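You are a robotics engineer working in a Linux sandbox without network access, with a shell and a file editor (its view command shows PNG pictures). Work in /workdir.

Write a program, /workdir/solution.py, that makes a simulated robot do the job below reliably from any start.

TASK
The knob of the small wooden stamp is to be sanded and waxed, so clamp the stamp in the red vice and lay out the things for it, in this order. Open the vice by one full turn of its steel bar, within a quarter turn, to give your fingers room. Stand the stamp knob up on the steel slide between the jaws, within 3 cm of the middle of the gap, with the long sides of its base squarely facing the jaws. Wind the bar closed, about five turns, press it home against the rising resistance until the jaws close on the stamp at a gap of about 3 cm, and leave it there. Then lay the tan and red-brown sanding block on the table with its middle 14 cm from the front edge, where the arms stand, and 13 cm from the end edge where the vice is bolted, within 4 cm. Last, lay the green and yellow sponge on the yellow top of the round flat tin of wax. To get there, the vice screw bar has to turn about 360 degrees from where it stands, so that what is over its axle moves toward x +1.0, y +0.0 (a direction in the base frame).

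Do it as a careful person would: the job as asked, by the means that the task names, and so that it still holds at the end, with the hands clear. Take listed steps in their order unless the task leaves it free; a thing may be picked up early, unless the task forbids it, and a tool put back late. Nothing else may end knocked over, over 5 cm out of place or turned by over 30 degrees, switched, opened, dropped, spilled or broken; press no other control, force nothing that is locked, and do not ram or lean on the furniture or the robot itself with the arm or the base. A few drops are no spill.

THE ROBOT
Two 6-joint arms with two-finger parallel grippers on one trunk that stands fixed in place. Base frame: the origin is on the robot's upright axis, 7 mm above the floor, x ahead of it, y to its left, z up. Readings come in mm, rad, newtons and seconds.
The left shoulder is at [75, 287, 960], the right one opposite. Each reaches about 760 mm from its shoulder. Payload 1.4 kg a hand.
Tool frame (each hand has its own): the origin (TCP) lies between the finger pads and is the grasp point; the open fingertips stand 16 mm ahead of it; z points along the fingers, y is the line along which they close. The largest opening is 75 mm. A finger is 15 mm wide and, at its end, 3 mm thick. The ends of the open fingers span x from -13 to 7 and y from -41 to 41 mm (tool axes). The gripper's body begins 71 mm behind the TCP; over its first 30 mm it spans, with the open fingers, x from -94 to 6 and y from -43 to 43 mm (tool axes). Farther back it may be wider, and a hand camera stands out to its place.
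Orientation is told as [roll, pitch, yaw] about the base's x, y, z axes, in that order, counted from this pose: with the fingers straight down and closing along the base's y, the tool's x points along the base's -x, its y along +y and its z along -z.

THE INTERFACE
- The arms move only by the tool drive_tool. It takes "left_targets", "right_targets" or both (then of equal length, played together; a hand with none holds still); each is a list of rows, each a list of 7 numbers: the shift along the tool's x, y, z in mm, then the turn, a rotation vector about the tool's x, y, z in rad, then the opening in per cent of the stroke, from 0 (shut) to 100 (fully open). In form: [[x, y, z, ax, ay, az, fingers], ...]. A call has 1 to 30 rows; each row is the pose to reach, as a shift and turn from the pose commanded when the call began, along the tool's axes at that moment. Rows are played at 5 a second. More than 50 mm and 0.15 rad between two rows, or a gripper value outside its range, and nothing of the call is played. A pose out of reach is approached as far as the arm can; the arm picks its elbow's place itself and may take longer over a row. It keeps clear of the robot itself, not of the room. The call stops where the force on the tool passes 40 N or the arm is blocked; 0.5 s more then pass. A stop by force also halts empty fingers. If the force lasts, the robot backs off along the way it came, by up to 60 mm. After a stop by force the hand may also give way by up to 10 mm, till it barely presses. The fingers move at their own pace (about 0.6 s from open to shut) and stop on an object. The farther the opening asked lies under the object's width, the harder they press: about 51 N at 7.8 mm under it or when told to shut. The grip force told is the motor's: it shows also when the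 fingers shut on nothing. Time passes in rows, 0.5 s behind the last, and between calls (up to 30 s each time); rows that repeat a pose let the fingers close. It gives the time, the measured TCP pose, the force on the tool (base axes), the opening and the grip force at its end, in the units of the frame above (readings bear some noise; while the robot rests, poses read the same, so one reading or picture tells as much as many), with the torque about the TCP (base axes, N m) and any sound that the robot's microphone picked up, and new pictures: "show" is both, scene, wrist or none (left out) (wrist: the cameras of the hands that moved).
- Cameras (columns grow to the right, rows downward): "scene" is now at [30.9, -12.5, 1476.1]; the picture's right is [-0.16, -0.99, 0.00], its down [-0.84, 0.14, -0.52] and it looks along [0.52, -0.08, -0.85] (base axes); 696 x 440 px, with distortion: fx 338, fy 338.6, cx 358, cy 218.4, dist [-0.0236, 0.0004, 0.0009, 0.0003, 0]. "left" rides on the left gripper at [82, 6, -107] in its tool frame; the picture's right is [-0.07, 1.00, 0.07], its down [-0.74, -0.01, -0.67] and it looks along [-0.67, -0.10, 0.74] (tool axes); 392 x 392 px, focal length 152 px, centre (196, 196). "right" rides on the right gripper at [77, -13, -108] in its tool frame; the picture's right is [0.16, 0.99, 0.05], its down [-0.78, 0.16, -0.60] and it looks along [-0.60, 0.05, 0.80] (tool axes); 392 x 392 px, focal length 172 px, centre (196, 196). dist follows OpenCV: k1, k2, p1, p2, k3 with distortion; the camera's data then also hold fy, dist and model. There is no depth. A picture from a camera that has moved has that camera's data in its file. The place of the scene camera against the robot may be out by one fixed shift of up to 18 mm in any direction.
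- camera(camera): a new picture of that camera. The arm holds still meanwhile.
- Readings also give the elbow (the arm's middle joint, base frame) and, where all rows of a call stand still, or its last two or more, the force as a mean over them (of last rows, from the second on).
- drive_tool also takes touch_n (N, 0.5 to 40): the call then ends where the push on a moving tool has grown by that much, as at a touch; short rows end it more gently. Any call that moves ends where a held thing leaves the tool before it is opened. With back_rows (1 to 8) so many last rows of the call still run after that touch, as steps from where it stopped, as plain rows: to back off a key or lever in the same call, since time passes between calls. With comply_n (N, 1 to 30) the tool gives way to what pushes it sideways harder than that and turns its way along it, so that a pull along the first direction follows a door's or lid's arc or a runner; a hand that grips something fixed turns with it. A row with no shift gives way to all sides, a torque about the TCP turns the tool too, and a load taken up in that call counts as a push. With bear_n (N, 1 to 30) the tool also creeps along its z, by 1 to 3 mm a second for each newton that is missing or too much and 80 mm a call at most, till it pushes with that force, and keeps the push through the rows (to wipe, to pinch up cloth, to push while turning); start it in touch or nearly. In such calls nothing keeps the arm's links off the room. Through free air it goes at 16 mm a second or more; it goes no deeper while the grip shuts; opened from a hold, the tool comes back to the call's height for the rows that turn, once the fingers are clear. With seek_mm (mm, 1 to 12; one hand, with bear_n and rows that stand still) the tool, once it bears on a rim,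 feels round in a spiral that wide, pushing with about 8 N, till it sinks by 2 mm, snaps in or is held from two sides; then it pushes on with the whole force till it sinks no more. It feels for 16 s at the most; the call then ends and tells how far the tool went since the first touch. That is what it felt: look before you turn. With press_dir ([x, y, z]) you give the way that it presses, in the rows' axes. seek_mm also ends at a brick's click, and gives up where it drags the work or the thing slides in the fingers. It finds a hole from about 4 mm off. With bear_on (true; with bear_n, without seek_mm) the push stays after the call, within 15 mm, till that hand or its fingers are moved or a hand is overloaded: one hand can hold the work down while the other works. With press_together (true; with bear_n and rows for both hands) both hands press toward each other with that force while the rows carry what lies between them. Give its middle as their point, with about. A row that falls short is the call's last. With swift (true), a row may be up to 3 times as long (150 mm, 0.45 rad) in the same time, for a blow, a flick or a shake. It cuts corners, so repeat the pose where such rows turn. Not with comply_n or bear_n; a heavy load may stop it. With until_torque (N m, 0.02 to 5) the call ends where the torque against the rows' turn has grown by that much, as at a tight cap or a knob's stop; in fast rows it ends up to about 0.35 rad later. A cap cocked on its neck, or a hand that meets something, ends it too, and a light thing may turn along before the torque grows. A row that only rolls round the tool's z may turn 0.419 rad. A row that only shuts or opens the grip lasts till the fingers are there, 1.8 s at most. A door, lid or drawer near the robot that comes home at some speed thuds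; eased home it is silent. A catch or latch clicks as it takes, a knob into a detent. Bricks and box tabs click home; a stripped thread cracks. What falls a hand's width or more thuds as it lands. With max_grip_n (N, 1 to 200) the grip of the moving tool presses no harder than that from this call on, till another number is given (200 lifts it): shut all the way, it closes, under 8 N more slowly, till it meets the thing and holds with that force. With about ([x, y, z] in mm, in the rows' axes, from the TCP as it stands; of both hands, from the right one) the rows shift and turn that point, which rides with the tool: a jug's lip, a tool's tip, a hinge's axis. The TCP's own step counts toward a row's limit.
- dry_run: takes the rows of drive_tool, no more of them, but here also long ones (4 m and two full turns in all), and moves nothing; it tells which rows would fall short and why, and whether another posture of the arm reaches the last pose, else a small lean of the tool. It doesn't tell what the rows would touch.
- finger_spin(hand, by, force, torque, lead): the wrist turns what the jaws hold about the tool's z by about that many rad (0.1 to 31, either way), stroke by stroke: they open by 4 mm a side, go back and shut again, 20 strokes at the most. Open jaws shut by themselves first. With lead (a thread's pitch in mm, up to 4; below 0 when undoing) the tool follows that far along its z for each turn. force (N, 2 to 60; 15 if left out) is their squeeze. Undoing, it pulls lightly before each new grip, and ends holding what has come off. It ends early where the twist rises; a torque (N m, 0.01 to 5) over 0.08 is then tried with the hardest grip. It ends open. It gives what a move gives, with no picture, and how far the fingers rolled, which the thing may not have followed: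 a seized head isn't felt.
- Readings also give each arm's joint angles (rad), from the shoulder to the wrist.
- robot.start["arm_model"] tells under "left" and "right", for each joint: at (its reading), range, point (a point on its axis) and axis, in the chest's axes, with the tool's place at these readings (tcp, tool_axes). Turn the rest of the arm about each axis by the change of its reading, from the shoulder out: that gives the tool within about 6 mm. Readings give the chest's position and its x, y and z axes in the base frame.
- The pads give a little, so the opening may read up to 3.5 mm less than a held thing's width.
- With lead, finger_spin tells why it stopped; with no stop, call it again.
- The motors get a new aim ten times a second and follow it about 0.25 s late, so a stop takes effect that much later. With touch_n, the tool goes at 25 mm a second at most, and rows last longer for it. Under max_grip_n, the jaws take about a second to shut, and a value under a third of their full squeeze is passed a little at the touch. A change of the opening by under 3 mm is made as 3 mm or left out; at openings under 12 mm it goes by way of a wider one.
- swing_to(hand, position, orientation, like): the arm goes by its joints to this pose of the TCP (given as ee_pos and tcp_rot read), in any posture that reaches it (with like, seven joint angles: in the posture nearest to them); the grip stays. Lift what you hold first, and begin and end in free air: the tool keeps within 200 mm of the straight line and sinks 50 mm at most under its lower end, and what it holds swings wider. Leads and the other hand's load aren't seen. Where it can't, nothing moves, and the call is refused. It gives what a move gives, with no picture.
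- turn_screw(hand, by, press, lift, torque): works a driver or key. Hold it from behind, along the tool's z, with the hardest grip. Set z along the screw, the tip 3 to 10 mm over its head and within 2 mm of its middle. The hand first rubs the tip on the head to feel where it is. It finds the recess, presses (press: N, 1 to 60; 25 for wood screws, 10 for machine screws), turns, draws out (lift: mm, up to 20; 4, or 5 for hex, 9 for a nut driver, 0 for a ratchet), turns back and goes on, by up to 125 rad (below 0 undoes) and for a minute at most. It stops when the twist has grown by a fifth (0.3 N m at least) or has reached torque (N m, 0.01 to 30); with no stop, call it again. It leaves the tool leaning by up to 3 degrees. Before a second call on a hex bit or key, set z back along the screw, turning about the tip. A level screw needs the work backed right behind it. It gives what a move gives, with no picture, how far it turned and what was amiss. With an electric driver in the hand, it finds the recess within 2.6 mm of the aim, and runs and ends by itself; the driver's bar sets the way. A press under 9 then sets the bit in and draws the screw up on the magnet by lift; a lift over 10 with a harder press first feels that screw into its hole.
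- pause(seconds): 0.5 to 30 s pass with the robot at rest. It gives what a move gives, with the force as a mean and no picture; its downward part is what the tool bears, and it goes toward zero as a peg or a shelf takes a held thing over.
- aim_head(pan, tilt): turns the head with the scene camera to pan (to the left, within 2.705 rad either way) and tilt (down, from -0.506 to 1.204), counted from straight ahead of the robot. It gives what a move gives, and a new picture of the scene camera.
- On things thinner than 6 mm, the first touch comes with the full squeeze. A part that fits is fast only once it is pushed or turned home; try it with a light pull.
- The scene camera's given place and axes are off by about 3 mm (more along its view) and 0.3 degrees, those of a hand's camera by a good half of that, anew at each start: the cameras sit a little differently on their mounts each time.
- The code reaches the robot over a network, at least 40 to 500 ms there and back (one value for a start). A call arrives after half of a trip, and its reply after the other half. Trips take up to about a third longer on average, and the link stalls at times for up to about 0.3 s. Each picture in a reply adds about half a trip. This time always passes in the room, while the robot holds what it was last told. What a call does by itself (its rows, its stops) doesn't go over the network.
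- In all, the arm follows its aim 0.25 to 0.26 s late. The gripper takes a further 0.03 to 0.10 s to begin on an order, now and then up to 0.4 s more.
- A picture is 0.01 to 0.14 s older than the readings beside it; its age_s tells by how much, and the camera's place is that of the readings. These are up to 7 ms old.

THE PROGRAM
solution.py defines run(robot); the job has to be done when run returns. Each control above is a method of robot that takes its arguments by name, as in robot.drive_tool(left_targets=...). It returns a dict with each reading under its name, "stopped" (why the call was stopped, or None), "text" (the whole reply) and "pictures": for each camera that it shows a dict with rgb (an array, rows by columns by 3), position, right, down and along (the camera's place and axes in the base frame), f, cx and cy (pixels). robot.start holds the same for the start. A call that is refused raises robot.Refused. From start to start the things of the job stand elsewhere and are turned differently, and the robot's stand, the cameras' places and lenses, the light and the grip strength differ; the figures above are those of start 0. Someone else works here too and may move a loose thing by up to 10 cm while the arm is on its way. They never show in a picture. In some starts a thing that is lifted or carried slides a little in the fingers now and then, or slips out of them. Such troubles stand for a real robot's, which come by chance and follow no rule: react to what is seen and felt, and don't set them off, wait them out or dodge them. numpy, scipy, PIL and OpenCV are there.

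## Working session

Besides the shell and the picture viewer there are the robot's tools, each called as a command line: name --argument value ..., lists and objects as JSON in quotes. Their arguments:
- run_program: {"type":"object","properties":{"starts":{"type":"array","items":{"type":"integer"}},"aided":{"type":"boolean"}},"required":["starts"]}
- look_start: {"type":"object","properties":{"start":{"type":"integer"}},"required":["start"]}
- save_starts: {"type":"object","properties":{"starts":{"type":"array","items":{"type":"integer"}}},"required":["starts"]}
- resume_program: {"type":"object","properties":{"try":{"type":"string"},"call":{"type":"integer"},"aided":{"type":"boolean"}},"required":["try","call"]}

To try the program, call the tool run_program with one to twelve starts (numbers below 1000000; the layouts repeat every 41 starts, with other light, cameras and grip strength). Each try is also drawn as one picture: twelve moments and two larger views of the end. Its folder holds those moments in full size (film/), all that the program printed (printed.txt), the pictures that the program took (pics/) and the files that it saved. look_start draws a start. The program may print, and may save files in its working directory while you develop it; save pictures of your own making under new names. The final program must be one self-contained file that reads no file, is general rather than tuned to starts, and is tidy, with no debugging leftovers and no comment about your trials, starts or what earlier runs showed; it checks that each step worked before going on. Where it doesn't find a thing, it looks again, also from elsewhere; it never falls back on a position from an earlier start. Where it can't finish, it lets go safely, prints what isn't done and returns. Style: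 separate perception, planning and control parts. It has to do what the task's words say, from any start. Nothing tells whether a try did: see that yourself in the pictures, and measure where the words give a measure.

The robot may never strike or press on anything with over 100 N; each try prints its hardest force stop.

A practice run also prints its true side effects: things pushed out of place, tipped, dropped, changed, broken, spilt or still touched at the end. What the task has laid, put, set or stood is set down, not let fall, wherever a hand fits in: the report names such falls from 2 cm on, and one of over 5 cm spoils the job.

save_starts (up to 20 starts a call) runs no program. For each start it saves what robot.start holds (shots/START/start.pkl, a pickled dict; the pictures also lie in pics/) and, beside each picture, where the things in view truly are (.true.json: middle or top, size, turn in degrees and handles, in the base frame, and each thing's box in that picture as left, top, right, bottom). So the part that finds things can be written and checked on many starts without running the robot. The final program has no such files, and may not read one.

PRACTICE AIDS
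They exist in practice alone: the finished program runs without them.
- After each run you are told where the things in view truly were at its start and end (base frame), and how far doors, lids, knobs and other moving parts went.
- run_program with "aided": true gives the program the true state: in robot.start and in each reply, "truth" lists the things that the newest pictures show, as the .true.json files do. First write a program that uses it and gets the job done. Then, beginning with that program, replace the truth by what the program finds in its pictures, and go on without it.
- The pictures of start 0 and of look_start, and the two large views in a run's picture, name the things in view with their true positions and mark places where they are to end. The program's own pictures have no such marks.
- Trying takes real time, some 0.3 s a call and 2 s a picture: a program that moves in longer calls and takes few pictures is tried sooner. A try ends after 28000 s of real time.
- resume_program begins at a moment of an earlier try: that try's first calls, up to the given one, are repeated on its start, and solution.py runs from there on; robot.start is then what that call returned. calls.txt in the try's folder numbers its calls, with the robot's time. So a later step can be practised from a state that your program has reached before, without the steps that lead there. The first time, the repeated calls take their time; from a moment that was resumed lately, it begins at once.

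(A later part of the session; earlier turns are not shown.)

```bash
cd /workdir && cat dev/src/10_geometry.py dev/src/20_shapes.py dev/src/22_things.py
```

```text
"""Clamp the stamp in the vice, then lay out the sanding block and the sponge.

Parts: geometry, shapes, perception, planning, control, and the job itself.
Lengths are in mm and angles in rad, in the base frame unless said otherwise.
"""
import copy
import itertools
import math
from dataclasses import dataclass, field, replace

import cv2
import numpy as np
from scipy.optimize import least_squares
from scipy.spatial import ConvexHull
from scipy.spatial.transform import Rotation


class Failure(Exception):
    """A step of the job can't be done."""


# ======================================================================================
# Geometry
# ======================================================================================

DEG = math.pi / 180
UP = np.array([0.0, 0.0, 1.0])
FINGERS_DOWN = np.diag([-1.0, 1.0, -1.0])
norm = np.linalg.norm


def unit(v):
    return np.asarray(v, float) / norm(v)


def rot(vector):
    return cv2.Rodrigues(np.asarray(vector, float))[0]


def rotvec(R):
    return Rotation.from_matrix(R).as_rotvec()


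def level(heading):
    """The horizontal unit vector with this heading."""
    return np.array([math.cos(heading), math.sin(heading), 0.0])


def heading_of(v):
    return math.atan2(v[1], v[0])


def wrap(angle, period=2 * math.pi):
    return (angle + period / 2) % period - period / 2


def tool_axes(heading, lean, roll=0.0):
    """Axes of a tool that leans from straight down toward a heading, rolled about itself."""
    return rot(UP * heading) @ rot([0, -lean, 0]) @ FINGERS_DOWN @ rot(UP * roll)


class Kinematics:
    """One arm. Joints: heading, shoulder, elbow, wrist pitch, wrist yaw, roll.

    Joint angles are always the motors' readings. `offset` and `shift`, found by
    calibration, lead from them to where the arm truly is.
    """

    STUB, UPPER, FORE, BEND, WRIST, HAND, CRANK = 20.0, 264.0, 252.2, 0.2402, 74.0, 166.4, 44.0
    LOW = np.array([-2.58, -1.535, 0.3, -1.535, -1.535, -2.059])
    HIGH = np.array([2.58, 2.059, 3.054, 1.535, 1.535, 2.059])

    def __init__(self, side):
        self.side = side
        self.sign = 1.0 if side == "left" else -1.0
        self.mount = np.array([60.0, 300.0 * self.sign, 960.0])
        self.offset = np.zeros(6)
        self.shift = np.zeros(3)

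    def angles(self, reply):
        a, s = reply[self.side + "_joint angles"], self.sign
        return np.array([-s * a[0], a[1], a[3], a[4], s * (a[5] - math.pi / 2), -s * a[6]])

    def links(self, q):
        """Places of shoulder, elbow, both wrist joints and the TCP, and the tool's axes."""
        q = q + self.offset
        out = level(q[0])
        pitch = q[1] + q[2] + q[3]
        points = [self.mount + self.shift + self.STUB * out]
        for length, a in ((self.UPPER, q[1]), (self.FORE, q[1] + q[2] - self.BEND),
                          (self.WRIST, pitch)):
            points.append(points[-1] + length * (math.sin(a) * out + math.cos(a) * UP))
        R = rot(UP * q[0]) @ rot([0, pitch, 0]) @ rot([-q[4], 0, 0]) @ rot(UP * q[5])
        points.append(points[-1] + R @ [self.CRANK, 0, self.HAND])
        return np.array(points), R

    def pose(self, q):
        points, R = self.links(q)
        return points[-1], R

    def solve(self, p, R):
        """Joint angles for a tool pose, and the reach that is left over (mm)."""
        z = R[:, 2]
        wrist = p - self.HAND * z - self.CRANK * R[:, 0] - self.mount - self.shift
        heading = heading_of(wrist)
        out = level(heading)
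        yaw = math.asin(max(-1.0, min(1.0, z[1] * out[0] - z[0] * out[1])))
        pitch = math.atan2(z @ out, z[2]) % (2 * math.pi)
        r = wrist @ out - self.STUB - self.WRIST * math.sin(pitch)
        h = wrist[2] - self.WRIST * math.cos(pitch)
        a, b, span = self.UPPER, self.FORE, math.hypot(r, h)
        bend = math.acos(max(-1.0, min(0.99, (span ** 2 - a * a - b * b) / (2 * a * b))))
        shoulder = math.atan2(r, h) - math.atan2(b * math.sin(bend), a + b * math.cos(bend))
        elbow = bend + self.BEND
        unrolled = out * math.cos(pitch) - UP * math.sin(pitch)
        roll = math.atan2(-unrolled @ R[:, 1], unrolled @ R[:, 0])
        q = np.array([heading, shoulder, elbow, pitch - shoulder - elbow, yaw, roll])
        return q - self.offset, a + b - span

    def reach(self, p, R, spare=10.0, margin=0.1):
        """Joint angles for a tool pose, or None if it isn't comfortably in range."""
        q, left = self.solve(p, R)
        inside = (q > self.LOW + margin).all() and (q < self.HIGH - margin).all()
        return q if inside and left >= spare else None
# ======================================================================================
# Shapes: every thing is a list of convex parts, each given by its corners
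# ======================================================================================

STROKE = 75.0                              # widest opening of the fingers
FINGERTIP = np.array([0.0, 0.0, 16.0])     # tool frame
HAND_CAMERA = np.array([83.0, 0.0, -110.0])


def box(xs, ys, zs):
    return np.array(list(itertools.product(xs, ys, zs)), float)


def prism(half_width, profile):
    return np.array([[x, y, z] for x in (-half_width, half_width) for y, z in profile], float)


def ring(radius, n):
    a = np.arange(n) * 2 * math.pi / n
    return radius * np.stack([np.cos(a), np.sin(a)], 1)


def lathe(profile, n=16):
    return np.array([[x, y, z] for radius, z in profile for x, y in ring(radius, n)])


def rod(a, b, radius, n=10):
    a, b = np.asarray(a, float), np.asarray(b, float)
    rim = ring(radius, n) @ np.linalg.svd((b - a)[None])[2][1:]
    return np.vstack([a + rim, b + rim])


DECK = box((-90, 166), (-425, 425), (824, 896))     # the plate that the arms stand on


def hand_parts(p, R, opening):
    """The two fingers and the gripper's body, a little oversize."""
    finger = np.vstack([box((-14, 8), (-2, 4), (18,)), box((-84, 9), (-2, 31), (-50, -71))])
    finger[:, 1] += opening / 2
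    parts = finger, finger * [1, -1, 1], box((-94, 9), (-52, 52), (-190, -66))
    return [p + part @ R.T for part in parts]


@dataclass
class Vice:
    """The vice, whose frame also serves the table it is bolted to.

    Its axes: u along the jaws, away from the table's front edge; v along the screw,
    from the bar toward the table; w up. The origin lies at table height under the
    fixed jaw's face. Local lengths are nominal; `scale` makes them true.
    """

    origin: np.ndarray
    yaw: float
    scale: float
    gap: float = 57.0       # between the jaws, nominal
    bar: float = 0.0        # how far the bar's front end is raised; raising it opens

    PITCH, AXLE, BAR_OUT, BAR_HALF = 6.0, 46.5, 72.3, 85.0
    SLIDE_TOP, JAW_TOP = 62.0, 124.0
    RED_PARTS = 6

    @property
    def axes(self):
        return rot(UP * self.yaw)

    @property
    def table_z(self):
        return self.origin[2]

    @property
    def hub(self):
        return self.world([0, -self.gap - self.BAR_OUT, self.AXLE])

    def world(self, local):
        return self.origin + self.scale * np.asarray(local, float) @ self.axes.T

    def local(self, points):
        return (points - self.origin) @ self.axes / self.scale

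    def spoke(self, angle):
        """The direction from the hub to a point raised by this angle from the front."""
        return self.axes @ [-math.cos(angle), 0, math.sin(angle)]

    def parts(self):
        """The red castings, then the steel: two jaw plates, slide, hub and bar."""
        g = -self.gap
        foot = [[su * (66 + x), middle + sv * y, w] for su in (-1, 1)
                for sv, middle in ((-1, 11.3), (1, 103.2))
                for x, y in ring(18.4, 12)[:4] for w in (0, 12.2)]
        local = [
            foot,
            prism(37.8, [(11, 12.2), (116.8, 12.2), (115.6, 66.4), (52.3, 76.4), (11, 76.4)]),
            prism(37.8, [(11, 76.4), (52.3, 76.4), (36.2, 124.6), (11, 124.6)]),
            box((-70.5, 70.5), (8.6, 25.6), (97.3, 123.6)),
            box((-70.5, 70.5), (g - 8.6, g - 25.6), (97.3, 123.6)),
            prism(35.4, [(g - 8.1, 29.8), (g - 55.5, 29.8), (g - 55.8, 65.4),
                         (g - 32.8, 124.3), (g - 8.1, 124.3)]),
            box((-70.5, 70.5), (0, 8.6), (101.3, 123.3)),
            box((-70.5, 70.5), (g, g - 8.6), (101.3, 123.3)),
            box((-21.5, 21.5), (11, g - 8.1), (27.8, 59.2)),
            lathe([(14.2, g - 55.5), (14.2, g - 86)], 12)[:, [0, 2, 1]] + [0, 0, self.AXLE],
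        ]
        arm = self.spoke(self.bar) * self.BAR_HALF * self.scale
        return [self.world(part) for part in local] + [rod(self.hub - arm, self.hub + arm, 4.5)]
def slab(length, width, zs, corner):
    """A box with rounded upright edges."""
    return np.array([[sx * (length / 2 - corner + x), sy * (width / 2 - corner + y), z]
                     for sx in (-1, 1) for sy in (-1, 1) for x, y in ring(corner, 8)[:3]
                     for z in zs])


@dataclass(eq=False)
class Thing:
    """A loose thing: the middle of its foot, its axes (x along its length) and its size."""

    p: np.ndarray
    R: np.ndarray
    size: np.ndarray

    NAME, NOMINAL, SHAPE = "", (1, 1, 1), ()
    TOPPLED = ()        # turns from upright in which it can also rest

    @property
    def yaw(self):
        return heading_of(self.R[:, 0 if abs(self.R[2, 0]) < 0.7 else 2])

    @property
    def tilt(self):
        return math.acos(min(1.0, self.R[2, 2]))

    @property
    def middle(self):
        return self.p + self.R[:, 2] * self.size[2] / 2

    def world(self, nominal):
        return self.p + np.asarray(nominal) * self.size / self.NOMINAL @ self.R.T

    def parts(self):
        return [self.world(part) for part in self.SHAPE]

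    def resting(self, spot, R):
        """The same thing turned so, with its middle over a spot on which it rests."""
        moved = replace(self, p=np.zeros(3), R=R)
        moved.p = spot - [*moved.middle[:2], np.vstack(moved.parts())[:, 2].min()]
        return moved

    def bounds(self, corners=None):
        """An upright box round it, or round some of it: middle, half sizes and yaw."""
        axes = rot(UP * self.yaw)
        local = (np.vstack(self.parts()) if corners is None else corners) @ axes
        return np.r_[axes @ (local.max(0) + local.min(0)) / 2, np.ptp(local, axis=0) / 2, self.yaw]


class Stamp(Thing):
    NAME, NOMINAL = "stamp", (52, 30, 76)
    SHAPE = (slab(52, 30, (3, 20), 2), lathe([(7, 20), (7, 48)], 10),
             lathe([(8, 44), (12, 52), (14.5, 60), (15, 65), (13, 71), (8, 75), (3, 76)], 14),
             slab(48, 26, (0, 3), 2))
    TOPPLED = (rot([math.pi / 2, 0, 0]), rot([0, 103 * DEG, 0]))
    KNOB = (0, 0, 63.5)


class Block(Thing):
    NAME, NOMINAL = "sanding block", (110, 62, 30)
    SHAPE = (slab(110, 62, (0, 30), 4),)
    TOPPLED = (rot([math.pi, 0, 0]), rot([math.pi / 2, 0, 0]))


class Sponge(Thing):
    NAME, NOMINAL = "sponge", (95, 65, 32)
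    SHAPE = (slab(95, 65, (0, 32), 9),)
    TOPPLED = Block.TOPPLED


class Tin(Thing):
    NAME, NOMINAL = "tin", (102, 102, 24)
    SHAPE = (lathe([(47.5, 23.5), (47.5, 24)], 32), lathe([(51, 0), (51, 23)], 24))
```

```bash
cd /workdir && cat dev/src/30_vision.py dev/src/32_vice.py
```

```text
# ======================================================================================
# Perception: cameras and the fitting of shapes to coloured outlines
# ======================================================================================

class View:
    """A picture, its camera's pose and lens, and the robot's parts that may block it."""

    def __init__(self, picture):
        self.rgb = np.asarray(picture["rgb"]).astype(np.float32)
        self.p = np.array(picture["position"], float)
        u, _, vt = np.linalg.svd(np.array([picture[k] for k in ("right", "down", "along")]).T)
        self.R = u @ vt
        self.f = np.array([picture["f"], picture.get("fy", picture["f"])], float)
        self.centre = np.array([picture["cx"], picture["cy"]], float) - 0.5
        self.dist = np.array(picture.get("dist", np.zeros(5)), float)
        self.size = np.array(self.rgb.shape[1::-1])
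        self.smooth = cv2.GaussianBlur(self.rgb, (0, 0), 0.7)
        self.blockers = []
        self.scores = {}
        self.hue = self.chroma = self.light = None

    def balance(self, neutral):
        """Tell each pixel's hue (degrees), chroma and lightness against a neutral colour."""
        r, g, b = np.moveaxis(np.log((self.smooth + 0.05 * neutral) / (1.05 * neutral)), -1, 0)
        self.hue, self.chroma, self.light = np.arctan2(g - b, r - g) / DEG, np.hypot(g - b, r - g), g

    def distort(self, xy):
        if not self.dist.any():
            return xy
        k1, k2, p1, p2, k3 = self.dist
        x, y = xy[..., 0], xy[..., 1]
        r2 = np.minimum(x * x + y * y, 4.0)
        k = 1 + r2 * (k1 + r2 * (k2 + r2 * k3))
        return np.stack([x * k + 2 * p1 * x * y + p2 * (r2 + 2 * x * x),
                         y * k + p1 * (r2 + 2 * y * y) + 2 * p2 * x * y], -1)

    def project(self, points):
        c = (np.asarray(points, float) - self.p) @ self.R
        return self.distort(c[..., :2] / np.maximum(c[..., 2:], 5.0)) * self.f + self.centre

    def rays(self, pixels):
        target = (np.asarray(pixels, float) - self.centre) / self.f
        xy = target.copy()
        for _ in range(5):
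            xy += target - self.distort(xy)
        d = np.concatenate([xy, np.ones_like(xy[..., :1])], -1) @ self.R.T
        return d / norm(d, axis=-1, keepdims=True)

    def at_height(self, pixels, z):
        d = self.rays(pixels)
        return self.p + d * (z - self.p[2]) / np.minimum(d[..., 2:], -1e-3)

    def frames(self, points, border=5):
        px = self.project(points)
        ahead = (points - self.p) @ self.R[:, 2] > 10
        return ahead & (px > border).all(-1) & (px < self.size - 1 - border).all(-1)

    def score(self, colour):
        """How well each pixel matches a colour, from 0 to 1."""
        if colour not in self.scores:
            self.scores[colour] = colour(self).astype(np.float32)
        return self.scores[colour]

    def sees(self, points, blockers=()):
        """Which of a grid of points lie in the picture and behind nothing."""
        cover = silhouette(self, [*self.blockers, *blockers])
        return self.frames(points) & (sample(cover, self.project(points)) == 0)


def ramp(x, low, high):
    return np.clip((x - low) / (high - low), 0, 1)


def sample(image, pixels):
    px = np.asarray(pixels, np.float32)
    return cv2.remap(image, px[..., 0], px[..., 1], cv2.INTER_LINEAR,
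                     borderMode=cv2.BORDER_REPLICATE)


def first_hit(origin, rays, parts):
    """For each ray, the index of the convex part that it meets first, or -1."""
    nearest, which = np.full(len(rays), np.inf), np.full(len(rays), -1)
    for i, part in enumerate(parts):
        planes = np.unique(np.round(ConvexHull(part).equations, 7), axis=0)
        slope, height = rays @ planes[:, :3].T, planes[:, :3] @ origin + planes[:, 3]
        t = -height / np.where(np.abs(slope) < 1e-12, 1e-12, slope)
        enter = np.where(slope < 0, t, 0).max(1)
        leave = np.where(slope >= 0, t, np.inf).min(1)
        hit = (enter < leave) & (enter < nearest)
        nearest[hit], which[hit] = enter[hit], i
    return which


def silhouette(view, parts):
    mask = np.zeros(view.rgb.shape[:2], np.uint8)
    for part in parts:
        if ((part - view.p) @ view.R[:, 2]).max() > 5:
            px = np.clip(view.project(part), -2000, 2000) * 8
            cv2.fillConvexPoly(mask, cv2.convexHull(px.astype(np.int32)), 1, shift=3)
    return mask


def grown(mask, by):
    return cv2.dilate(mask, cv2.getStructuringElement(cv2.MORPH_ELLIPSE, (2 * by + 1,) * 2))


def outline(view, parts, coloured, blockers):
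    """Points where the first `coloured` parts border on anything else in a view.

    Returns them as weights on the parts' corners, with their outward picture normals.
    """
    corners = np.vstack(parts)
    px = view.project(corners)
    weights, normals, start = [], [], 0
    for part in parts:
        own = px[start:start + len(part)].astype(np.float32)
        hull = start + cv2.convexHull(own, returnPoints=False).ravel()
        start += len(part)
        for a, b in zip(hull, np.roll(hull, -1)):
            dx, dy = px[b] - px[a]
            length = math.hypot(dx, dy)
            n = min(int(length / 2.5 + 0.7), 50)
            for t in (np.arange(n) + 0.5) / max(n, 1):
                weights.append(np.zeros(len(corners)))
                weights[-1][[a, b]] = 1 - t, t
                normals.append([dy / length, -dx / length])
    weights, normals = np.reshape(weights, (-1, len(corners))), np.reshape(normals, (-1, 2))
    points = weights @ corners
    probes = view.project(points) + np.array([-1.5, -0.05, 0.05, 1.5])[:, None, None] * normals
    hits = first_hit(view.p, view.rays(probes.reshape(-1, 2)), [*parts, *blockers])
    deep, inner, outer, beyond = ((hits >= 0) & (hits < coloured)).reshape(4, -1)
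    keep = (deep == inner) & (outer == beyond) & (inner != outer) & view.frames(points)
    return weights[keep], (normals * np.where(inner, 1, -1)[:, None])[keep]


def find_edges(view, colour, pixels, normals, reach):
    """Where the colour ends along each normal, and whether it does so clearly."""
    steps = np.arange(-reach - 2, reach + 2.01, 0.5)
    line = sample(view.score(colour), pixels[:, None] + steps[:, None] * normals[:, None])
    total = np.cumsum(np.pad(line, ((0, 0), (1, 0))), 1)
    i = np.arange(4, len(steps) - 4)
    fall = (total[:, i] - total[:, i - 4] - total[:, i + 5] + total[:, i + 1]) / 4
    best = np.argmax(fall * (1 - 0.4 * (steps[i] / reach) ** 2), 1)
    at = steps[i][best]
    for _ in range(2):
        across = (at[:, None] + np.linspace(-2, 2, 21))[..., None] * normals[:, None]
        rgb = sample(view.rgb, pixels[:, None] + across)
        rgb -= rgb[:, -3:].mean(1, keepdims=True)
        step = rgb[:, :3].mean(1, keepdims=True)
        inside = np.clip((rgb * step).sum(2) / ((step * step).sum(2) + 1e-6), 0, 1)
        at = at + np.clip((inside.mean(1) - 0.5) * 4.2, -0.8, 0.8)
    return pixels + at[:, None] * normals, fall[np.arange(len(best)), best] > 0.3


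@dataclass
class Fit:
    x: np.ndarray
    covariance: np.ndarray = None
    matched: int = 0        # outline points that lie on an edge of the colour
    quality: float = 0.0    # their share of the visible outline


def fit_shape(views, shape, coloured, colour, start, spread, reaches, blockers=(), bleed=1e-3):
    """Adjust the parameters of `shape(x)` until its outline follows the colour's edges.

    `spread` tells how far each may be from its start, and `bleed` by how many pixels
    the colour may reach over the outline all round.
    """
    start, spread = np.r_[start, 0.0], np.r_[spread, bleed]
    x = start
    for reach in reaches:
        parts = shape(x[:-1])
        edges, visible = [], 0
        for view in views:
            weights, normals = outline(view, parts, coloured, [*view.blockers, *blockers])
            if len(weights):
                pixels = view.project(weights @ np.vstack(parts))
                found, clear = find_edges(view, colour, pixels, normals, reach)
                edges.append((view, weights[clear], found[clear], normals[clear]))
                visible += len(weights)
        if visible < 8:
            return Fit(x[:-1])

        def misfit(y):
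            corners = np.vstack(shape(y[:-1]))
            off = [((v.project(w @ corners) - e) * n).sum(1) for v, w, e, n in edges]
            return np.concatenate(off) + y[-1]

        for _ in range(4):
            off = misfit(x)
            J = np.stack([(misfit(x + d) - off) * 1e3 for d in np.diag(spread) * 1e-3], 1)
            trust = 1 / (1 + (off / (reach / 3)) ** 2)
            normal = J.T * trust @ J + np.eye(len(x))
            x = x - spread * np.linalg.solve(normal, J.T @ (trust * off) + (x - start) / spread)
    matched = int((np.abs(misfit(x)) < 1.0).sum())
    covariance = np.linalg.inv(normal) * np.outer(spread, spread)
    return Fit(x[:-1], covariance[:-1, :-1], matched, matched / visible)


def best_shift(view, parts, colour, reach):
    """The picture shift that best lays the parts over the colour, and the overlap's worth."""
    mask = silhouette(view, parts)
    x, y, w, h = cv2.boundingRect(mask)
    if w == 0:
        return np.zeros(2), 0.0
    gain = (view.score(colour) - 0.4) * (1 - silhouette(view, view.blockers))
    window = np.pad(gain, reach)[y:y + h + 2 * reach, x:x + w + 2 * reach]
    worth = cv2.matchTemplate(window, mask[y:y + h, x:x + w].astype(np.float32), cv2.TM_CCORR)
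    _, best, _, place = cv2.minMaxLoc(worth)
    return np.array(place, float) - reach, best
# ======================================================================================
# Perception: the vice, and the calibration of cameras and arms against it
# ======================================================================================

def vice_red(view):
    r, g, b = np.moveaxis(view.smooth, -1, 0)
    return ramp((r - g - np.abs(g - b)) / (r + 12), 0.2, 0.45)


def bench_height(scale):
    """A first guess only: the whole workplace, heights included, has the vice's scale."""
    return 786.0 * scale - 7.0


def find_vice(view):
    """Search a picture of the head camera for the vice; None if it isn't there."""
    red = cv2.morphologyEx((view.score(vice_red) > 0.7).astype(np.uint8), cv2.MORPH_OPEN,
                           np.ones((3, 3), np.uint8))
    _, _, stats, centres = cv2.connectedComponentsWithStats(red)
    areas = stats[1:, cv2.CC_STAT_AREA]
    best, best_quality = None, 0.6
    for blob in [i + 1 for i in np.argsort(-areas)[:4] if areas[i] > 200]:
        guesses = []
        for yaw, scale in itertools.product(np.arange(-90, 91, 10) * DEG, (0.93, 0.98, 1.03, 1.07)):
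            vice = Vice(np.zeros(3), yaw, scale)
            body = vice.world([0, 55, 50])
            vice.origin = view.at_height(centres[blob], bench_height(scale) + body[2]) - body
            shift, worth = best_shift(view, vice.parts()[:Vice.RED_PARTS], vice_red, 14)
            vice.origin = view.at_height(view.project(vice.origin) + shift, vice.table_z)
            guesses.append((worth, vice))
        guess = max(guesses, key=lambda g: g[0])[1]

        def placed(x):
            return Vice(np.array([x[0], x[1], bench_height(x[3])]), *x[2:])

        fit = fit_shape([view], lambda x: placed(x).parts()[:-1], Vice.RED_PARTS, vice_red,
                        [*guess.origin[:2], guess.yaw, guess.scale, guess.gap],
                        [30, 30, 0.3, 0.05, 20], (7, 5, 3, 2))
        if fit.quality > best_quality and fit.matched > 60:
            best, best_quality = placed(fit.x), fit.quality
        if best_quality > 0.8:
            break
    return best


@dataclass
class Sighting:
    """The vice's pose in a camera's own frame, in nominal lengths."""

    place: np.ndarray
    axes: np.ndarray
    covariance: np.ndarray
    gap: float
    gap_error: float
    quality: float

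    PIVOT = np.array([0.0, 0.0, 60.0])

    def camera(self, vice):
        """The pose that this gives the camera in the base frame."""
        R = vice.axes @ self.axes.T
        return vice.world(self.PIVOT) - R @ self.place * vice.scale, R


def sight_vice(view, vice, rough=False, gap_spread=3.0, blockers=()):
    """Fit the vice freely to one view; `rough` says that the view's pose may be far off."""
    pivot = vice.world(Sighting.PIVOT)
    start = np.array([0, 0, 0, 0, 0, 0, vice.gap], float)
    if rough:
        shift, _ = best_shift(view, vice.parts()[:Vice.RED_PARTS], vice_red, 40)
        px = view.project(pivot)
        turn = np.cross(view.rays(px), view.rays(px + shift))
        start[:6] = *(np.cross(turn, pivot - view.p) @ view.R), *(turn @ view.R)

    def shape(x):
        turn, place = rot(view.R @ x[3:6]), pivot + view.R @ x[:3]
        return [place + (part - pivot) @ turn.T for part in replace(vice, gap=x[6]).parts()[:-1]]

    spread = [15] * 3 + [0.08] * 3 if rough else [4] * 3 + [0.02] * 3
    fit = fit_shape([view], shape, Vice.RED_PARTS, vice_red, start, spread + [gap_spread],
                    (12, 9, 6, 4, 3, 2) if rough else (6, 4, 2), [vice.parts()[-1], *blockers])
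    if fit.quality < 0.55 or fit.matched < 40:
        return None
    place = ((pivot - view.p) @ view.R + fit.x[:3]) / vice.scale
    return Sighting(place, rot(fit.x[3:6]) @ view.R.T @ vice.axes, fit.covariance[:6, :6],
                    fit.x[6], math.sqrt(fit.covariance[6, 6]), fit.quality)


def find_bar(views, vice):
    """The bar's angle (it repeats every half turn) and how clearly it stands out."""
    angles = np.arange(-90, 90, 2) * DEG
    radii = np.r_[-78:-20:4, 22:80:4] * vice.scale
    spokes = np.array([vice.spoke(a) for a in angles])[:, None]
    points = vice.hub + radii[:, None] * spokes
    evidence, counted = np.zeros(len(angles)), np.full(len(angles), 10.0)
    for view in views:
        sight = points - view.p
        side = np.cross(sight, spokes)
        side /= norm(side, axis=-1, keepdims=True)
        px = view.project(points)
        half = view.project(points + 4.0 * side) - px
        width = norm(half, axis=-1, keepdims=True) + 1e-6
        rgb = np.log(cv2.GaussianBlur(view.rgb, (0, 0), 0.6) + 15)
        inner, outer = half * np.maximum(1 - 1.2 / width, 0), half * (1 + 1.8 / width)
        sides = [norm(sample(rgb, px + s * inner) - sample(rgb, px + s * outer), axis=-1)
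                 for s in (-1, 1)]
        behind = vice.local(view.p)[1] > vice.local(vice.hub)[1]
        parts = vice.parts()[:-1]
        cover = silhouette(view, view.blockers + (parts if behind else parts[-1:]))
        seen = view.frames(points) & (sample(cover, px) == 0)
        evidence += (np.minimum(np.minimum(*sides), 0.6) * seen).sum(1)
        counted += seen.sum(1)
    evidence /= counted
    best = np.argmax(evidence)
    others = np.abs(wrap(angles - angles[best], math.pi)) > 20 * DEG
    return angles[best], evidence[best] / (evidence[others].max() + 1e-6)


class Calibration:
    """Joint estimate of the vice's pose, the head camera's error and the arms' errors."""

    HEAD_SPREAD = [5.0] * 3 + [0.004] * 3
    ARM_SPREAD = [0.025, 0.035, 0.06, 0.06, 0.05, 0.05] + [2.0, 2.0, 4.0] + [1.5] * 3 + [0.003] * 3

    def __init__(self, arms):
        self.arms = arms
        self.spread = np.array([40, 40, 40, 0.1, 0.05] + self.HEAD_SPREAD + 2 * self.ARM_SPREAD)
        self.x = np.zeros(len(self.spread))
        self.records = []

    def errors(self, camera):
        return self.x[{"scene": slice(5, 11), "left": slice(11, 26), "right": slice(26, 41)}[camera]]

    def mounting(self, camera, reply):
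        """The camera's pose as it is read: for a hand's camera, in the tool frame."""
        view = View(reply["pictures"][camera])
        if camera == "scene":
            return None, view.p, view.R
        p, R = read_pose(reply, camera)
        return self.arms[camera].angles(reply), (view.p - p) @ R, R.T @ view.R

    def camera_pose(self, camera, q, place, axes):
        error = self.errors(camera)[-6:]
        p, R = (np.zeros(3), np.eye(3)) if camera == "scene" else self.arms[camera].pose(q)
        return p + R @ (place + error[:3]), R @ axes @ rot(error[3:])

    def view(self, camera, reply):
        """The reply's picture, placed where its camera truly is."""
        view = View(reply["pictures"][camera])
        q, place, axes = self.mounting(camera, reply)
        view.p, view.R = self.camera_pose(camera, q, place, axes)
        if camera != "scene":
            view.blockers = hand_parts(*self.arms[camera].pose(q), reply[camera + "_gripper_width"])
            return view
        for side, arm in self.arms.items():
            joints, R = arm.links(arm.angles(reply))
            view.blockers += hand_parts(joints[-1], R, reply[side + "_gripper_width"])
            view.blockers += [rod(a - 40 * unit(b - a), b + 40 * unit(b - a), 42)
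                              for a, b in zip(joints[:3], joints[1:4])]
            view.blockers += [joints[-1] + box((0, 103), (-22, 22), (-130, -90)) @ R.T]
        view.blockers = [DECK] + [part for part in view.blockers if view.frames(part, -150).any()]
        return view

    def add(self, camera, reply, sighting, vice):
        """Take in one more sighting, and move `vice` and the arms' models to suit them all."""
        lever = np.vstack([np.cross(np.eye(3), sighting.place).T, np.eye(3)])
        wobble = 0.001 if camera == "scene" else 0.004
        covariance = sighting.covariance + np.diag([1, 1, 1, 0, 0, 0]) + wobble ** 2 * lever @ lever.T
        whiten = np.linalg.inv(np.linalg.cholesky(covariance))
        self.records.append((camera, self.mounting(camera, reply), sighting, whiten))
        before = np.array([*vice.origin, vice.yaw, vice.scale])

        def misfit(scaled):
            self.x = scaled * self.spread
            pose = before + self.x[:5]
            vice.origin, vice.yaw, vice.scale = pose[:3], pose[3], pose[4]
            for side, arm in self.arms.items():
                arm.offset, arm.shift = self.errors(side)[:6], self.errors(side)[6:9]
            pivot, axes = vice.world(Sighting.PIVOT), vice.axes
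            off = [scaled, [(vice.table_z - bench_height(vice.scale)) / 8.0]]
            for name, mounting, seen, weight in self.records:
                p, R = self.camera_pose(name, *mounting)
                turn = R.T @ axes @ seen.axes.T
                off.append(weight @ np.r_[(pivot - p) @ R / vice.scale - seen.place,
                                          (turn - turn.T)[[2, 0, 1], [1, 2, 0]] / 2])
            return np.concatenate(off)

        self.x[:5] = 0
        misfit(least_squares(misfit, self.x / self.spread, loss="soft_l1", f_scale=2.0,
                             max_nfev=25).x)


def read_pose(reply, side):
    """The tool's pose as the motors tell it."""
    R = Rotation.from_euler("xyz", reply[side + "_tcp_rot"]).as_matrix() @ FINGERS_DOWN
    return np.array(reply[side + "_ee_pos"], float), R
```

```bash
cd /workdir && cat dev/src/34_find.py dev/src/50_space.py dev/src/52_crank.py
```

```text
# ======================================================================================
# Perception: the table and the loose things on it
# ======================================================================================

def tinted(view, low, high, chroma=0.36):
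    """Pixels that stand out from the table's colour, with a hue in this range."""
    return (ramp(view.chroma, chroma / 2, chroma) * ramp(view.hue, low - 10, low)
            * ramp(-view.hue, -high - 10, -high))


def wood(view):
    return tinted(view, 38, 66)


def sandpaper(view):
    return tinted(view, 5, 30) * ramp(-view.chroma, -1.05, -0.8)


def cork_or_paper(view):
    return np.minimum(wood(view) + sandpaper(view), 1)


def green(view):
    return tinted(view, 112, 148)


def green_or_foam(view):
    return tinted(view, 66, 148)


def wax_lid(view):
    return tinted(view, 54, 104, 0.24) * ramp(view.light, -0.7, -0.3)


def bare_table(view):
    return ramp(-view.chroma, -0.36, -0.24) * ramp(view.light, -0.9, -0.5)


COLOURS = {Stamp: wood, Block: cork_or_paper, Sponge: green_or_foam, Tin: wax_lid}
COLOURED_PARTS = {Stamp: 3, Block: 1, Sponge: 1, Tin: 1}


def table_grid(vice, us, vs):
    return vice.world(np.stack(np.broadcast_arrays(us[:, None], vs, 0), -1))


def table_colour(view, vice):
    """The table's colour in a view, and at how many places it was seen."""
    points = table_grid(vice, np.arange(-330, 100, 12), np.arange(10, 450, 12))
    seen = view.sees(points, vice.parts())
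    colours = sample(view.smooth, view.project(points))[seen]
    return (np.median(colours, 0) + 1 if seen.any() else np.ones(3)), seen.sum()


def find_table_corner(view, vice):
    """Where the table's front edge (u) and end edge (v) lie in the vice's frame."""
    def edge(points, places):
        seen = view.sees(points, vice.parts())
        px = view.project(points)
        top = sample(view.score(bare_table), px) * np.exp(sample(np.float32(view.light), px))
        both = seen[4:] & seen[:-4]
        rise = ((top[4:] - top[:-4]) * both).sum(1) / (both.sum(1) + 4)
        return places[2 + np.argmax(rise)] if rise.max() > 0.25 else None

    us, vs = np.arange(-520, -200, 2.0), np.arange(-60, 40, 2.0)
    front = edge(table_grid(vice, us, np.arange(15, 450, 8)), us)
    if front is None:
        return None
    end = edge(table_grid(vice, np.arange(front + 15, -100, 6), vs).swapaxes(0, 1), vs)
    return None if end is None else np.array([front, end])


class Matcher:
    """Tells how well a thing's silhouette is filled with its colour, and not ringed by it."""

    RING = 3

    def __init__(self, view, colour, unknown):
        self.view, self.known = view, (1 - unknown).astype(np.float32)
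        self.colour = view.score(colour) * self.known

    def match(self, thing, reach=0):
        """The best worth, from 0 to 1, within `reach` pixels, and the shift that gives it."""
        mask = silhouette(self.view, thing.parts()[:COLOURED_PARTS[type(thing)]])
        x, y, w, h = cv2.boundingRect(mask)
        if w == 0:
            return 0.0, np.zeros(2)
        inside = np.pad(mask[y:y + h, x:x + w], self.RING)
        pad = self.RING + reach
        crop = np.float32([[1, 0, pad - x], [0, 1, pad - y]])
        colour, known = [cv2.warpAffine(image, crop, (w + 2 * pad, h + 2 * pad))
                         for image in (self.colour, self.known)]

        def share(area):
            hit, seen = [cv2.matchTemplate(image, np.float32(area), cv2.TM_CCORR)
                         for image in (colour, known)]
            return hit / (0.85 * seen + 0.15 * area.sum())

        worth = share(inside) - share(grown(inside, self.RING) - inside)
        _, best, _, place = cv2.minMaxLoc(worth)
        return best, np.array(place, float) - reach

    def slide(self, thing, reach):
        """The thing, slid at its height to where it matches best, and the worth there."""
        worth, shift = self.match(thing, reach)
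        middle = self.view.at_height(self.view.project(thing.middle) + shift, thing.middle[2])
        return worth, replace(thing, p=thing.p + middle - thing.middle)


def fit_thing(views, thing, blockers, shift, turn, size=0.0, pivot=None, reaches=(5, 3, 2, 2)):
    """Refine a thing's pose and size, each as far as its spread allows."""
    pivot = thing.middle if pivot is None else pivot

    def changed(x):
        R = rot(x[3:6])
        return replace(thing, p=pivot + R @ (thing.p - pivot) + x[:3], R=R @ thing.R,
                       size=thing.size * (1 + x[6:]))

    kind = type(thing)
    fit = fit_shape(views, lambda x: changed(x).parts(), COLOURED_PARTS[kind], COLOURS[kind],
                    np.zeros(9), np.r_[shift, turn, size, size, size / 3] + 1e-4, reaches, blockers,
                    bleed=0.4)
    return changed(fit.x), fit


def search(view, thing, floor, zone, blockers, unknown):
    """Search a zone of a picture for a thing that rests at some height, on any of its faces.

    Returns it as found, or None.
    """
    kind = type(thing)
    matcher = Matcher(view, COLOURS[kind], unknown)
    mark = view.score({Block: sandpaper}.get(kind, COLOURS[kind])) * matcher.known * zone
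    blobs = cv2.GaussianBlur(mark, (0, 0), 5) - 0.8 * cv2.GaussianBlur(mark, (0, 0), 25)
    peaks = np.argwhere((blobs == cv2.dilate(blobs, np.ones((21, 21)))) & (blobs > 0.12))
    guesses = []
    for row, column in sorted(peaks, key=lambda peak: -blobs[tuple(peak)])[:10]:
        spot = np.r_[view.at_height([column, row], floor + thing.size[2] / 2)[:2], floor]
        for doubt, posture in [(0, np.eye(3))] + [(0.08, turn) for turn in kind.TOPPLED]:
            yaws = np.arange(0, 360 if doubt else 180, 15) * DEG
            tried = [matcher.slide(thing.resting(spot, rot(UP * a) @ posture), 16) for a in yaws]
            worth, guess = max(tried, key=lambda t: t[0])
            guesses.append((worth - doubt, doubt, guess))
    best, best_worth = None, 0.55
    for _, doubt, guess in sorted(guesses, key=lambda g: -g[0])[:4]:
        found, fit = fit_thing([view], guess, blockers, (10, 10, 0), (0, 0, 0.3),
                               0.03 if kind is Block else 0.002)
        worth = (matcher.match(found)[0] + fit.quality) / 2 - doubt
        if worth > best_worth and fit.matched > 15:
            best, best_worth = found, worth
    if best: best.worth = best_worth
    return best
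# ======================================================================================
# Planning: free space and ways through it
# ======================================================================================

def hand_balls(opening):
    """Balls (x, y, z, radius) that cover the hand and its camera, in the tool frame."""
    half = opening / 2
    finger = np.array([(x, half + y, z, r) for x, y, z, r in [
        (5, 1.5, 14, 2), (-9, 1.5, 14, 2), (3, 4, 0, 4), (-21, 3, 0, 3),
        (0, 7, -20, 7), (-18, 7, -20, 7), (-38, 4, -20, 5), (-3, 10, -35, 10),
        (-6, 14, -55, 14), (-38, 14, -55, 14), (-70, 14, -58, 14)]])
    body = [(x, y, -80, 13) for x in (-6, -44, -82) for y in (-38, 0, 38)]
    body += [(-44, 0, -115, 32), (-44, 0, -165, 40), (-95, 0, -165, 35), (25, 0, -112, 7),
             (50, 0, -112, 7), (*HAND_CAMERA, 22)]
    return np.vstack([finger, finger * [1, -1, 1, 1], body])


class Space:
    """The obstacles, as upright boxes."""

    def __init__(self, boxes=()):
        self.boxes = np.reshape(boxes, (-1, 7))     # middle, half sizes, yaw

    def __add__(self, other):
        return Space(np.vstack([self.boxes, other.boxes]))

    @staticmethod
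    def at_vice(vice, spans):
        """Boxes given by their spans along the vice's own axes."""
        return Space([[*vice.world(np.mean(s, 1)), *(np.ptp(s, 1) / 2 * vice.scale), vice.yaw]
                      for s in spans])

    def distances(self, points):
        d = points[:, None] - self.boxes[:, :3]
        c, s = np.cos(self.boxes[:, 6]), np.sin(self.boxes[:, 6])
        d = np.stack([c * d[..., 0] + s * d[..., 1], c * d[..., 1] - s * d[..., 0], d[..., 2]], -1)
        d = np.abs(d) - self.boxes[:, 3:6]
        return (norm(np.maximum(d, 0), axis=2) + np.minimum(d.max(2), 0)).min(1, initial=1e3)

    def hand_room(self, p, R, balls):
        return (self.distances(p + balls[:, :3] @ R.T) - balls[:, 3]).min()

    def arm_room(self, arm, q, balls):
        joints, R = arm.links(q)
        links = np.array([(joints[1] + joints[2]) / 2, joints[2]])
        return min(self.hand_room(joints[-1], R, balls), self.distances(links).min() - 42)


ROBOT_DECK = Space([*DECK.mean(0), *np.ptp(DECK, axis=0) / 2, 0])


def vice_space(vice):
    """The vice, with all that its bar can sweep."""
    g = -vice.gap
    return Space.at_vice(vice, [
        [(-85, 85), (-7, 122), (0, 18)], [(-38, 38), (11, 117), (0, 76)],
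        [(-38, 38), (11, 48), (0, 124)], [(-71, 71), (0, 26), (98, 124)],
        [(-71, 71), (g - 26, g), (98, 124)], [(-36, 36), (g - 56, g - 8), (29, 124)],
        [(-22, 22), (g - 8, 11), (27, 60)], [(-85, 85), (g - 86, g - 66), (-39, 131)]])


def raised(arm, q, height):
    """A posture with the tool that much higher, drawn in or leaned as far as needed."""
    p, R = arm.pose(q)
    out = level(q[0])
    for back, lean in sorted(itertools.product((0, 20, 50, 90, -40), (0, 0.15, 0.3, 0.6)),
                             key=lambda c: abs(c[0]) + 200 * c[1]):
        found = arm.reach(p + height * UP - back * out, rot(np.cross(out, UP) * lean) @ R, 5, 0.03)
        if found is not None:
            return found
    return q


def plan_route(arm, start, goal, space, balls):
    """Postures to pass through, joint-wise straight, to get to a goal without touching."""
    def room(a, b):
        n = int(np.abs(b - a).max() / 0.04) + 2
        return min(space.arm_room(arm, q, balls) for q in np.linspace(a, b, n))

    ends = min(space.arm_room(arm, q, balls) for q in (start, goal))
    wanted = min(25.0, ends - 3.0)
    heights = sorted(itertools.product((0, 50, 110, 190), repeat=2), key=sum)
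    best, best_room = None, -np.inf
    for tucked, (first, last) in itertools.product((False, True), heights):
        route = [raised(arm, start, first)] if first else []
        if tucked:
            route += [np.array([q[0], 0.0, 1.4, 1.1, 0.0, 0.0]) for q in (start, goal)]
        route += [raised(arm, goal, last), goal] if last else [goal]
        least = min(room(a, b) for a, b in zip([start] + route, route))
        if least >= wanted:
            return route
        if least > best_room:
            best, best_room = route, least
    if best_room < min(5.0, ends - 8.0):
        raise Failure(f"the {arm.side} arm has no clear way")
    return best


def rest_posture(arm, work_heading):
    """Out of the head camera's view of the work, and clear of the other arm."""
    away = 1.2 + max(0.0, arm.sign * work_heading)
    return np.array([arm.sign * min(away, 2.3), 0.15, 1.3, 1.3, 0.0, 0.0])


def plan_vice_views(arm, vice, space, count):
    """Postures, as unlike as can be, from which the hand's camera sees the whole vice."""
    target, balls = vice.world([0, 0, 60]), hand_balls(0)
    found = []
    for bearing, dip, distance, turn, roll in itertools.product(
            np.arange(-70, 71, 20) * DEG, (25 * DEG, 42 * DEG, 60 * DEG), (210, 270, 340),
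            (-20 * DEG, 0, 20 * DEG), (-0.7, 0, 0.7)):
        R = tool_axes(vice.yaw + bearing + turn, math.pi / 2 - dip - 8 * DEG, roll)
        eye = target - distance * (level(vice.yaw + bearing) * math.cos(dip) - UP * math.sin(dip))
        q = arm.reach(eye - R @ HAND_CAMERA, R, 20, 0.25)
        sight = unit(target - eye) @ R
        if (q is not None and q[2] < 2.5 and -0.35 < sight[0] < 0.05
                and space.arm_room(arm, q, balls) > 55):
            found.append(q)
    if not found:
        raise Failure(f"the {arm.side} hand can't get a view of the vice")
    spots = np.array(found) * [3, 2, 2, 1, 1.5, 0.7]
    chosen = [np.argmin(norm(spots - spots.mean(0), axis=1))]
    while len(chosen) < min(count, len(found)):
        chosen.append(np.argmax(norm(spots[:, None] - spots[chosen], axis=2).min(1)))
    return [found[i] for i in chosen]
# ======================================================================================
# Planning: pushing the bar round with the shut fingers
# ======================================================================================

class Crank:
    """Fingertip poses about the vice's screw, told by angle, radius and depth.

    The depth is how far the fingertips reach past the middle of the bar. The hand
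    lies on its side, so that the fingers' steep backs do the pushing. It works in
    strokes of up to half a turn, on the half of the circle that faces the robot.
    """

    TIP = np.array([-3.0, 0.0, 16.0])
    RADIUS, DEPTH, CLEAR = 56.0, 16.0, -34.0
    STEEPEST = 58 * DEG     # between the fingers and the bar's plane
    FARTHEST = 106 * DEG    # from the front, either way
    RUN_UP, TRAIL = 36 * DEG, 12 * DEG      # behind the bar, at a stroke's start and end

    def __init__(self, arm, vice):
        self.arm, self.vice = arm, vice

    def posture(self, angle, depth):
        """The posture that points as nearly along the screw as the arm's range allows."""
        vice, arm = self.vice, self.arm
        crossing = vice.hub + vice.spoke(angle) * self.RADIUS * vice.scale

        def solve(slant, lean, deep):
            R = tool_axes(vice.yaw + slant, lean, math.pi / 2)
            return arm.solve(crossing + vice.axes[:, 1] * deep - R @ self.TIP, R)

        def strain(x):
            q, spare = solve(*x, self.DEPTH)
            excess = np.r_[(14 - spare) / 1.5, (abs(q[4]) - 60 * DEG) / (7 * DEG),
                           (arm.LOW + 0.3 - q) / 0.04, (q - arm.HIGH + 0.3) / 0.04]
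            wish = (x - [self.STEEPEST, 84 * DEG]) / (12 * DEG)
            return np.r_[wish, np.maximum(excess, 0)]

        start = min(itertools.product(np.arange(10, 60, 6) * DEG, (70 * DEG, 82 * DEG)),
                    key=lambda x: norm(strain(np.array(x))))
        slant, lean = least_squares(strain, start, x_scale=0.03, xtol=1e-4).x
        q, spare = solve(slant, lean, depth)
        if spare < 3 or slant < 12 * DEG:
            raise Failure("the bar is out of the arm's reach")
        return q

    def place(self, q):
        """Angle, radius and depth of the fingertips in a posture."""
        p, R = self.arm.pose(q)
        u, depth, w = (p + R @ self.TIP - self.vice.hub) @ self.vice.axes
        return math.atan2(w, -u), math.hypot(u, w) / self.vice.scale, depth

    def stroke(self, sense, turn):
        """For the next stroke: the angle of the end to push, and the fingers' first and last."""
        spoke = wrap(self.vice.bar - sense * 8 * DEG, math.pi) + sense * 8 * DEG
        angles = spoke + sense * np.array([-self.RUN_UP, turn - self.TRAIL])
        return spoke, *np.clip(angles, -self.FARTHEST, self.FARTHEST)
```

```bash
cd /workdir && cat dev/src/54_grasps.py dev/src/70_arm.py
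```

```text
# ======================================================================================
# Planning: grasping, moving and dragging things
# ======================================================================================

@dataclass
class Grasp:
    """A tool pose in a thing's own frame."""

    p: np.ndarray
    R: np.ndarray
    width: float = 0.0
    cost: float = 0.0

    @classmethod
    def between(cls, thing, p, R, width=0.0, cost=0.0):
        return cls((p - thing.p) @ thing.R, thing.R.T @ R, width, cost)

    def tool(self, thing):
        return thing.p + thing.R @ self.p, thing.R @ self.R

    def carried(self, thing, p, R):
        """The thing, where it is when the tool has this pose."""
        axes = R @ self.R.T
        return replace(thing, p=p - axes @ self.p, R=axes)

    def balls(self, thing):
        """Cover the hand with the thing in it."""
        held = self.carried(thing, np.zeros(3), np.eye(3))
        corners = np.vstack([part[::1 + len(part) // 16] for part in held.parts()])
        return np.vstack([hand_balls(self.width), np.c_[corners, np.ones(len(corners))]])


def knob_grasps(stamp):
    """Pinches across the stamp's knob, with the fingers side by side at one height."""
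    knob = stamp.world(Stamp.KNOB)
    upright = stamp.tilt < 45 * DEG
    headings = np.arange(0, 360, 6) * DEG if upright else heading_of(stamp.R[:, 2]) + np.r_[0, math.pi]
    leans = (0, 15, 30, 42, 52, 60, 66, 72) if upright else range(-60, 61, 10)
    for heading, lean in itertools.product(headings, np.array(leans) * DEG):
        R = tool_axes(heading, lean)
        if R[:, 2] @ stamp.R[:, 2] < 0.2:
            p = knob - R @ [-2, 0, 3 if upright else 8]
            yield Grasp.between(stamp, p, R, stamp.size[1], (abs(lean) / (60 * DEG)) ** 3)


def side_grasps(thing):
    """Pinches across the width of a box-like thing, reaching well down its sides."""
    *middle, half_length, half_width, half_height, yaw = thing.bounds()
    tilts = (0, -10 * DEG, 10 * DEG) if isinstance(thing, Sponge) else (0,)
    for heading, lean, tilt, nearer in itertools.product(
            (yaw, yaw + math.pi), np.arange(-20, 51, 10) * DEG, tilts, (0, 0.25, 0.5)):
        R = rot(level(heading) * tilt) @ tool_axes(heading, lean)
        tips = box((-13, 7), (-half_width, half_width), (16,)) @ R.T
        p = middle - level(heading) * nearer * half_length - R @ [-3, 0, 6]
        p[2] = middle[2] + half_height - min(2 * half_height - 6, 26) - tips[:, 2].min()
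        cost = ((lean - 10 * DEG) / (40 * DEG)) ** 2 + 4 * nearer ** 2 + 4 * abs(tilt)
        yield Grasp.between(thing, p, R, 2 * half_width, cost)


def space_of(things):
    return Space([thing.bounds(part) for thing in things for part in thing.parts()])


def approach_opening(grasp):
    return min(STROKE, grasp.width + 30)


def release_opening(grasp):
    return min(STROKE, grasp.width + 10)


def effort(arm, p, R, space, balls):
    """How awkward a tool pose is, for reach and for room; infinite if it won't do."""
    q, spare = arm.solve(p, R)
    margin = min((q - arm.LOW).min(), (arm.HIGH - q).min())
    if spare < 7 or margin < 0.06:
        return math.inf
    room = space.hand_room(p, R, balls)
    if room < 2:
        return math.inf
    return (12 / spare) ** 2 + (0.12 / margin) ** 2 + 4 / room + 0.2 * q[4] ** 2 + 0.1 * q[5] ** 2


@dataclass
class Transfer:
    """A way to take a thing to a goal."""

    arm: Kinematics
    grasp: Grasp
    goal: Thing
    cost: float


def plan_release(arm, grasp, goals, space, limit=math.inf):
    """The best of some (cost, goal) for a thing held by this grasp; None if none will do."""
    best, balls = None, hand_balls(release_opening(grasp))
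    for cost, goal in goals:
        if cost < limit:
            cost += effort(arm, *grasp.tool(goal), space, balls)
            if cost < limit:
                best, limit = Transfer(arm, grasp, goal, cost), cost
    return best


def plan_picks(arms, thing, space):
    """All ways to take hold of a thing, as (cost, arm, grasp), the best first."""
    grasps = list(knob_grasps(thing) if isinstance(thing, Stamp) else side_grasps(thing))
    balls = hand_balls(approach_opening(grasps[0]))
    picks = [(grasp.cost + effort(arm, *grasp.tool(thing), space, balls), arm, grasp)
             for arm in arms for grasp in grasps]
    return sorted((pick for pick in picks if pick[0] < math.inf), key=lambda pick: pick[0])


def plan_transfer(arms, thing, goals, space):
    """The best way to take a thing to one of the goals; None if there is none."""
    best, limit = None, math.inf
    for cost, arm, grasp in plan_picks(arms, thing, space):
        found = plan_release(arm, grasp, goals, space, limit - cost)
        if found:
            limit = cost + found.cost
            best = replace(found, cost=limit)
    return best


def stamp_goals(stamp, vice):
    """Poses in which to let the stamp go on the slide.

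    The slide travels with the moving jaw, so only a stamp that stands next to this jaw
    is still upright when both meet it. Its knob is held a little off the jaw, to leave
    room for a finger, and toward the arm if reach demands it; let go, it rights itself.
    """
    goals = []
    for turn, (lean, nearer) in itertools.product((0, math.pi), ((0, 0), (0, 5), (4, 5), (8, 5))):
        R = vice.axes @ rot([-8 * DEG, -lean * DEG, 0]) @ rot(UP * turn)
        foot = vice.world([-nearer, 16 - vice.gap, vice.SLIDE_TOP + 2 + 0.37 * lean])
        goals.append((0.1 * nearer + 0.3 * lean, replace(stamp, p=foot, R=R)))
    return goals
# ======================================================================================
# Control: one arm
# ======================================================================================

class Link:
    """The robot, and the newest of all that it has replied."""

    def __init__(self, robot):
        self.robot, self.reply = robot, robot.start

    def call(self, control, **arguments):
        self.reply = {**self.reply, **getattr(self.robot, control)(**arguments)}
        return self.reply


class Arm:
    """Drives a soft arm: keeps track of what it was told, and corrects by what it reads."""

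    STIFFNESS = np.array([80, 80, 80, 10, 10, 10]) * 1e3    # N mm / rad

    def __init__(self, link, side):
        self.link, self.side = link, side
        self.model, self.motors = Kinematics(side), Kinematics(side)
        self.opening = STROKE
        self.adopt_reading()

    @property
    def q(self):
        return self.model.angles(self.link.reply)

    @property
    def pose(self):
        return self.model.pose(self.q)

    @property
    def width(self):
        return self.link.reply[self.side + "_gripper_width"]

    def adopt_reading(self):
        self.aim, self.told = self.q, read_pose(self.link.reply, self.side)

    def resync(self):
        """In free air, command the pose that is believed to be commanded."""
        p, R = self.told
        turn = Rotation.from_matrix(R @ FINGERS_DOWN).as_euler("xyz")
        try:
            self.link.call("swing_to", hand=self.side, position=p.tolist(),
                           orientation=turn.tolist(),
                           like=list(self.link.reply[self.side + "_joint angles"]))
        except self.link.robot.Refused:
            self.adopt_reading()

    def play(self, postures, step=35.0, **options):
        """Pass through postures, `step` mm a row. False if the robot stopped short."""
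        path, last = [], self.aim
        for q in postures:
            q = np.clip(q, self.model.LOW + 0.01, self.model.HIGH - 0.01)
            fine = [self.motors.pose(x) for x in np.linspace(last, q, 6)]
            rows = 5 * max(max(norm(b[0] - a[0]) / step, norm(rotvec(a[1].T @ b[1])) / 0.125)
                           for a, b in zip(fine, fine[1:]))
            path += list(np.linspace(last, q, int(rows) + 2)[1:])
            last = q
        for i in range(0, len(path), 30):
            p0, R0 = self.told
            poses = [self.motors.pose(q) for q in path[i:i + 30]]
            rows = [np.r_[(p - p0) @ R0, rotvec(R0.T @ R), 100 * self.opening / STROKE].tolist()
                    for p, R in poses]
            reply = self.link.call("drive_tool", **{self.side + "_targets": rows}, **options)
            if reply["stopped"] or "as far as the arm can" in reply["text"]:
                print("DBG stop", reply["stopped"], [l for l in reply["text"].split("\n") if "as far as" in l])
                self.adopt_reading()
                return False
            self.aim, self.told = path[i:i + 30][-1], poses[-1]
        return True

    def grip(self, opening, force=200.0):
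        self.opening = float(np.clip(opening, 0, STROKE))
        self.play([self.aim] * 4, max_grip_n=force)

    def settle(self, goal, tolerance=2.0, tries=4):
        """Lead the aim on until the arm, which trails it, has come to a posture."""
        p, R = self.model.pose(goal)
        for _ in range(tries):
            if norm(self.pose[0] - p) < tolerance and np.abs(goal - self.q)[3:].max() < 0.02:
                break
            lead = np.clip(self.aim - self.q, -0.04, 0.04)
            self.play([goal + lead])
        return norm(self.pose[0] - p)

    def jacobian(self, q, point=FINGERTIP):
        def place(x):
            p, R = self.model.pose(x)
            return p + R @ point
        return np.stack([(place(q + d) - place(q)) * 1e4 for d in np.eye(6) * 1e-4], 1)
```

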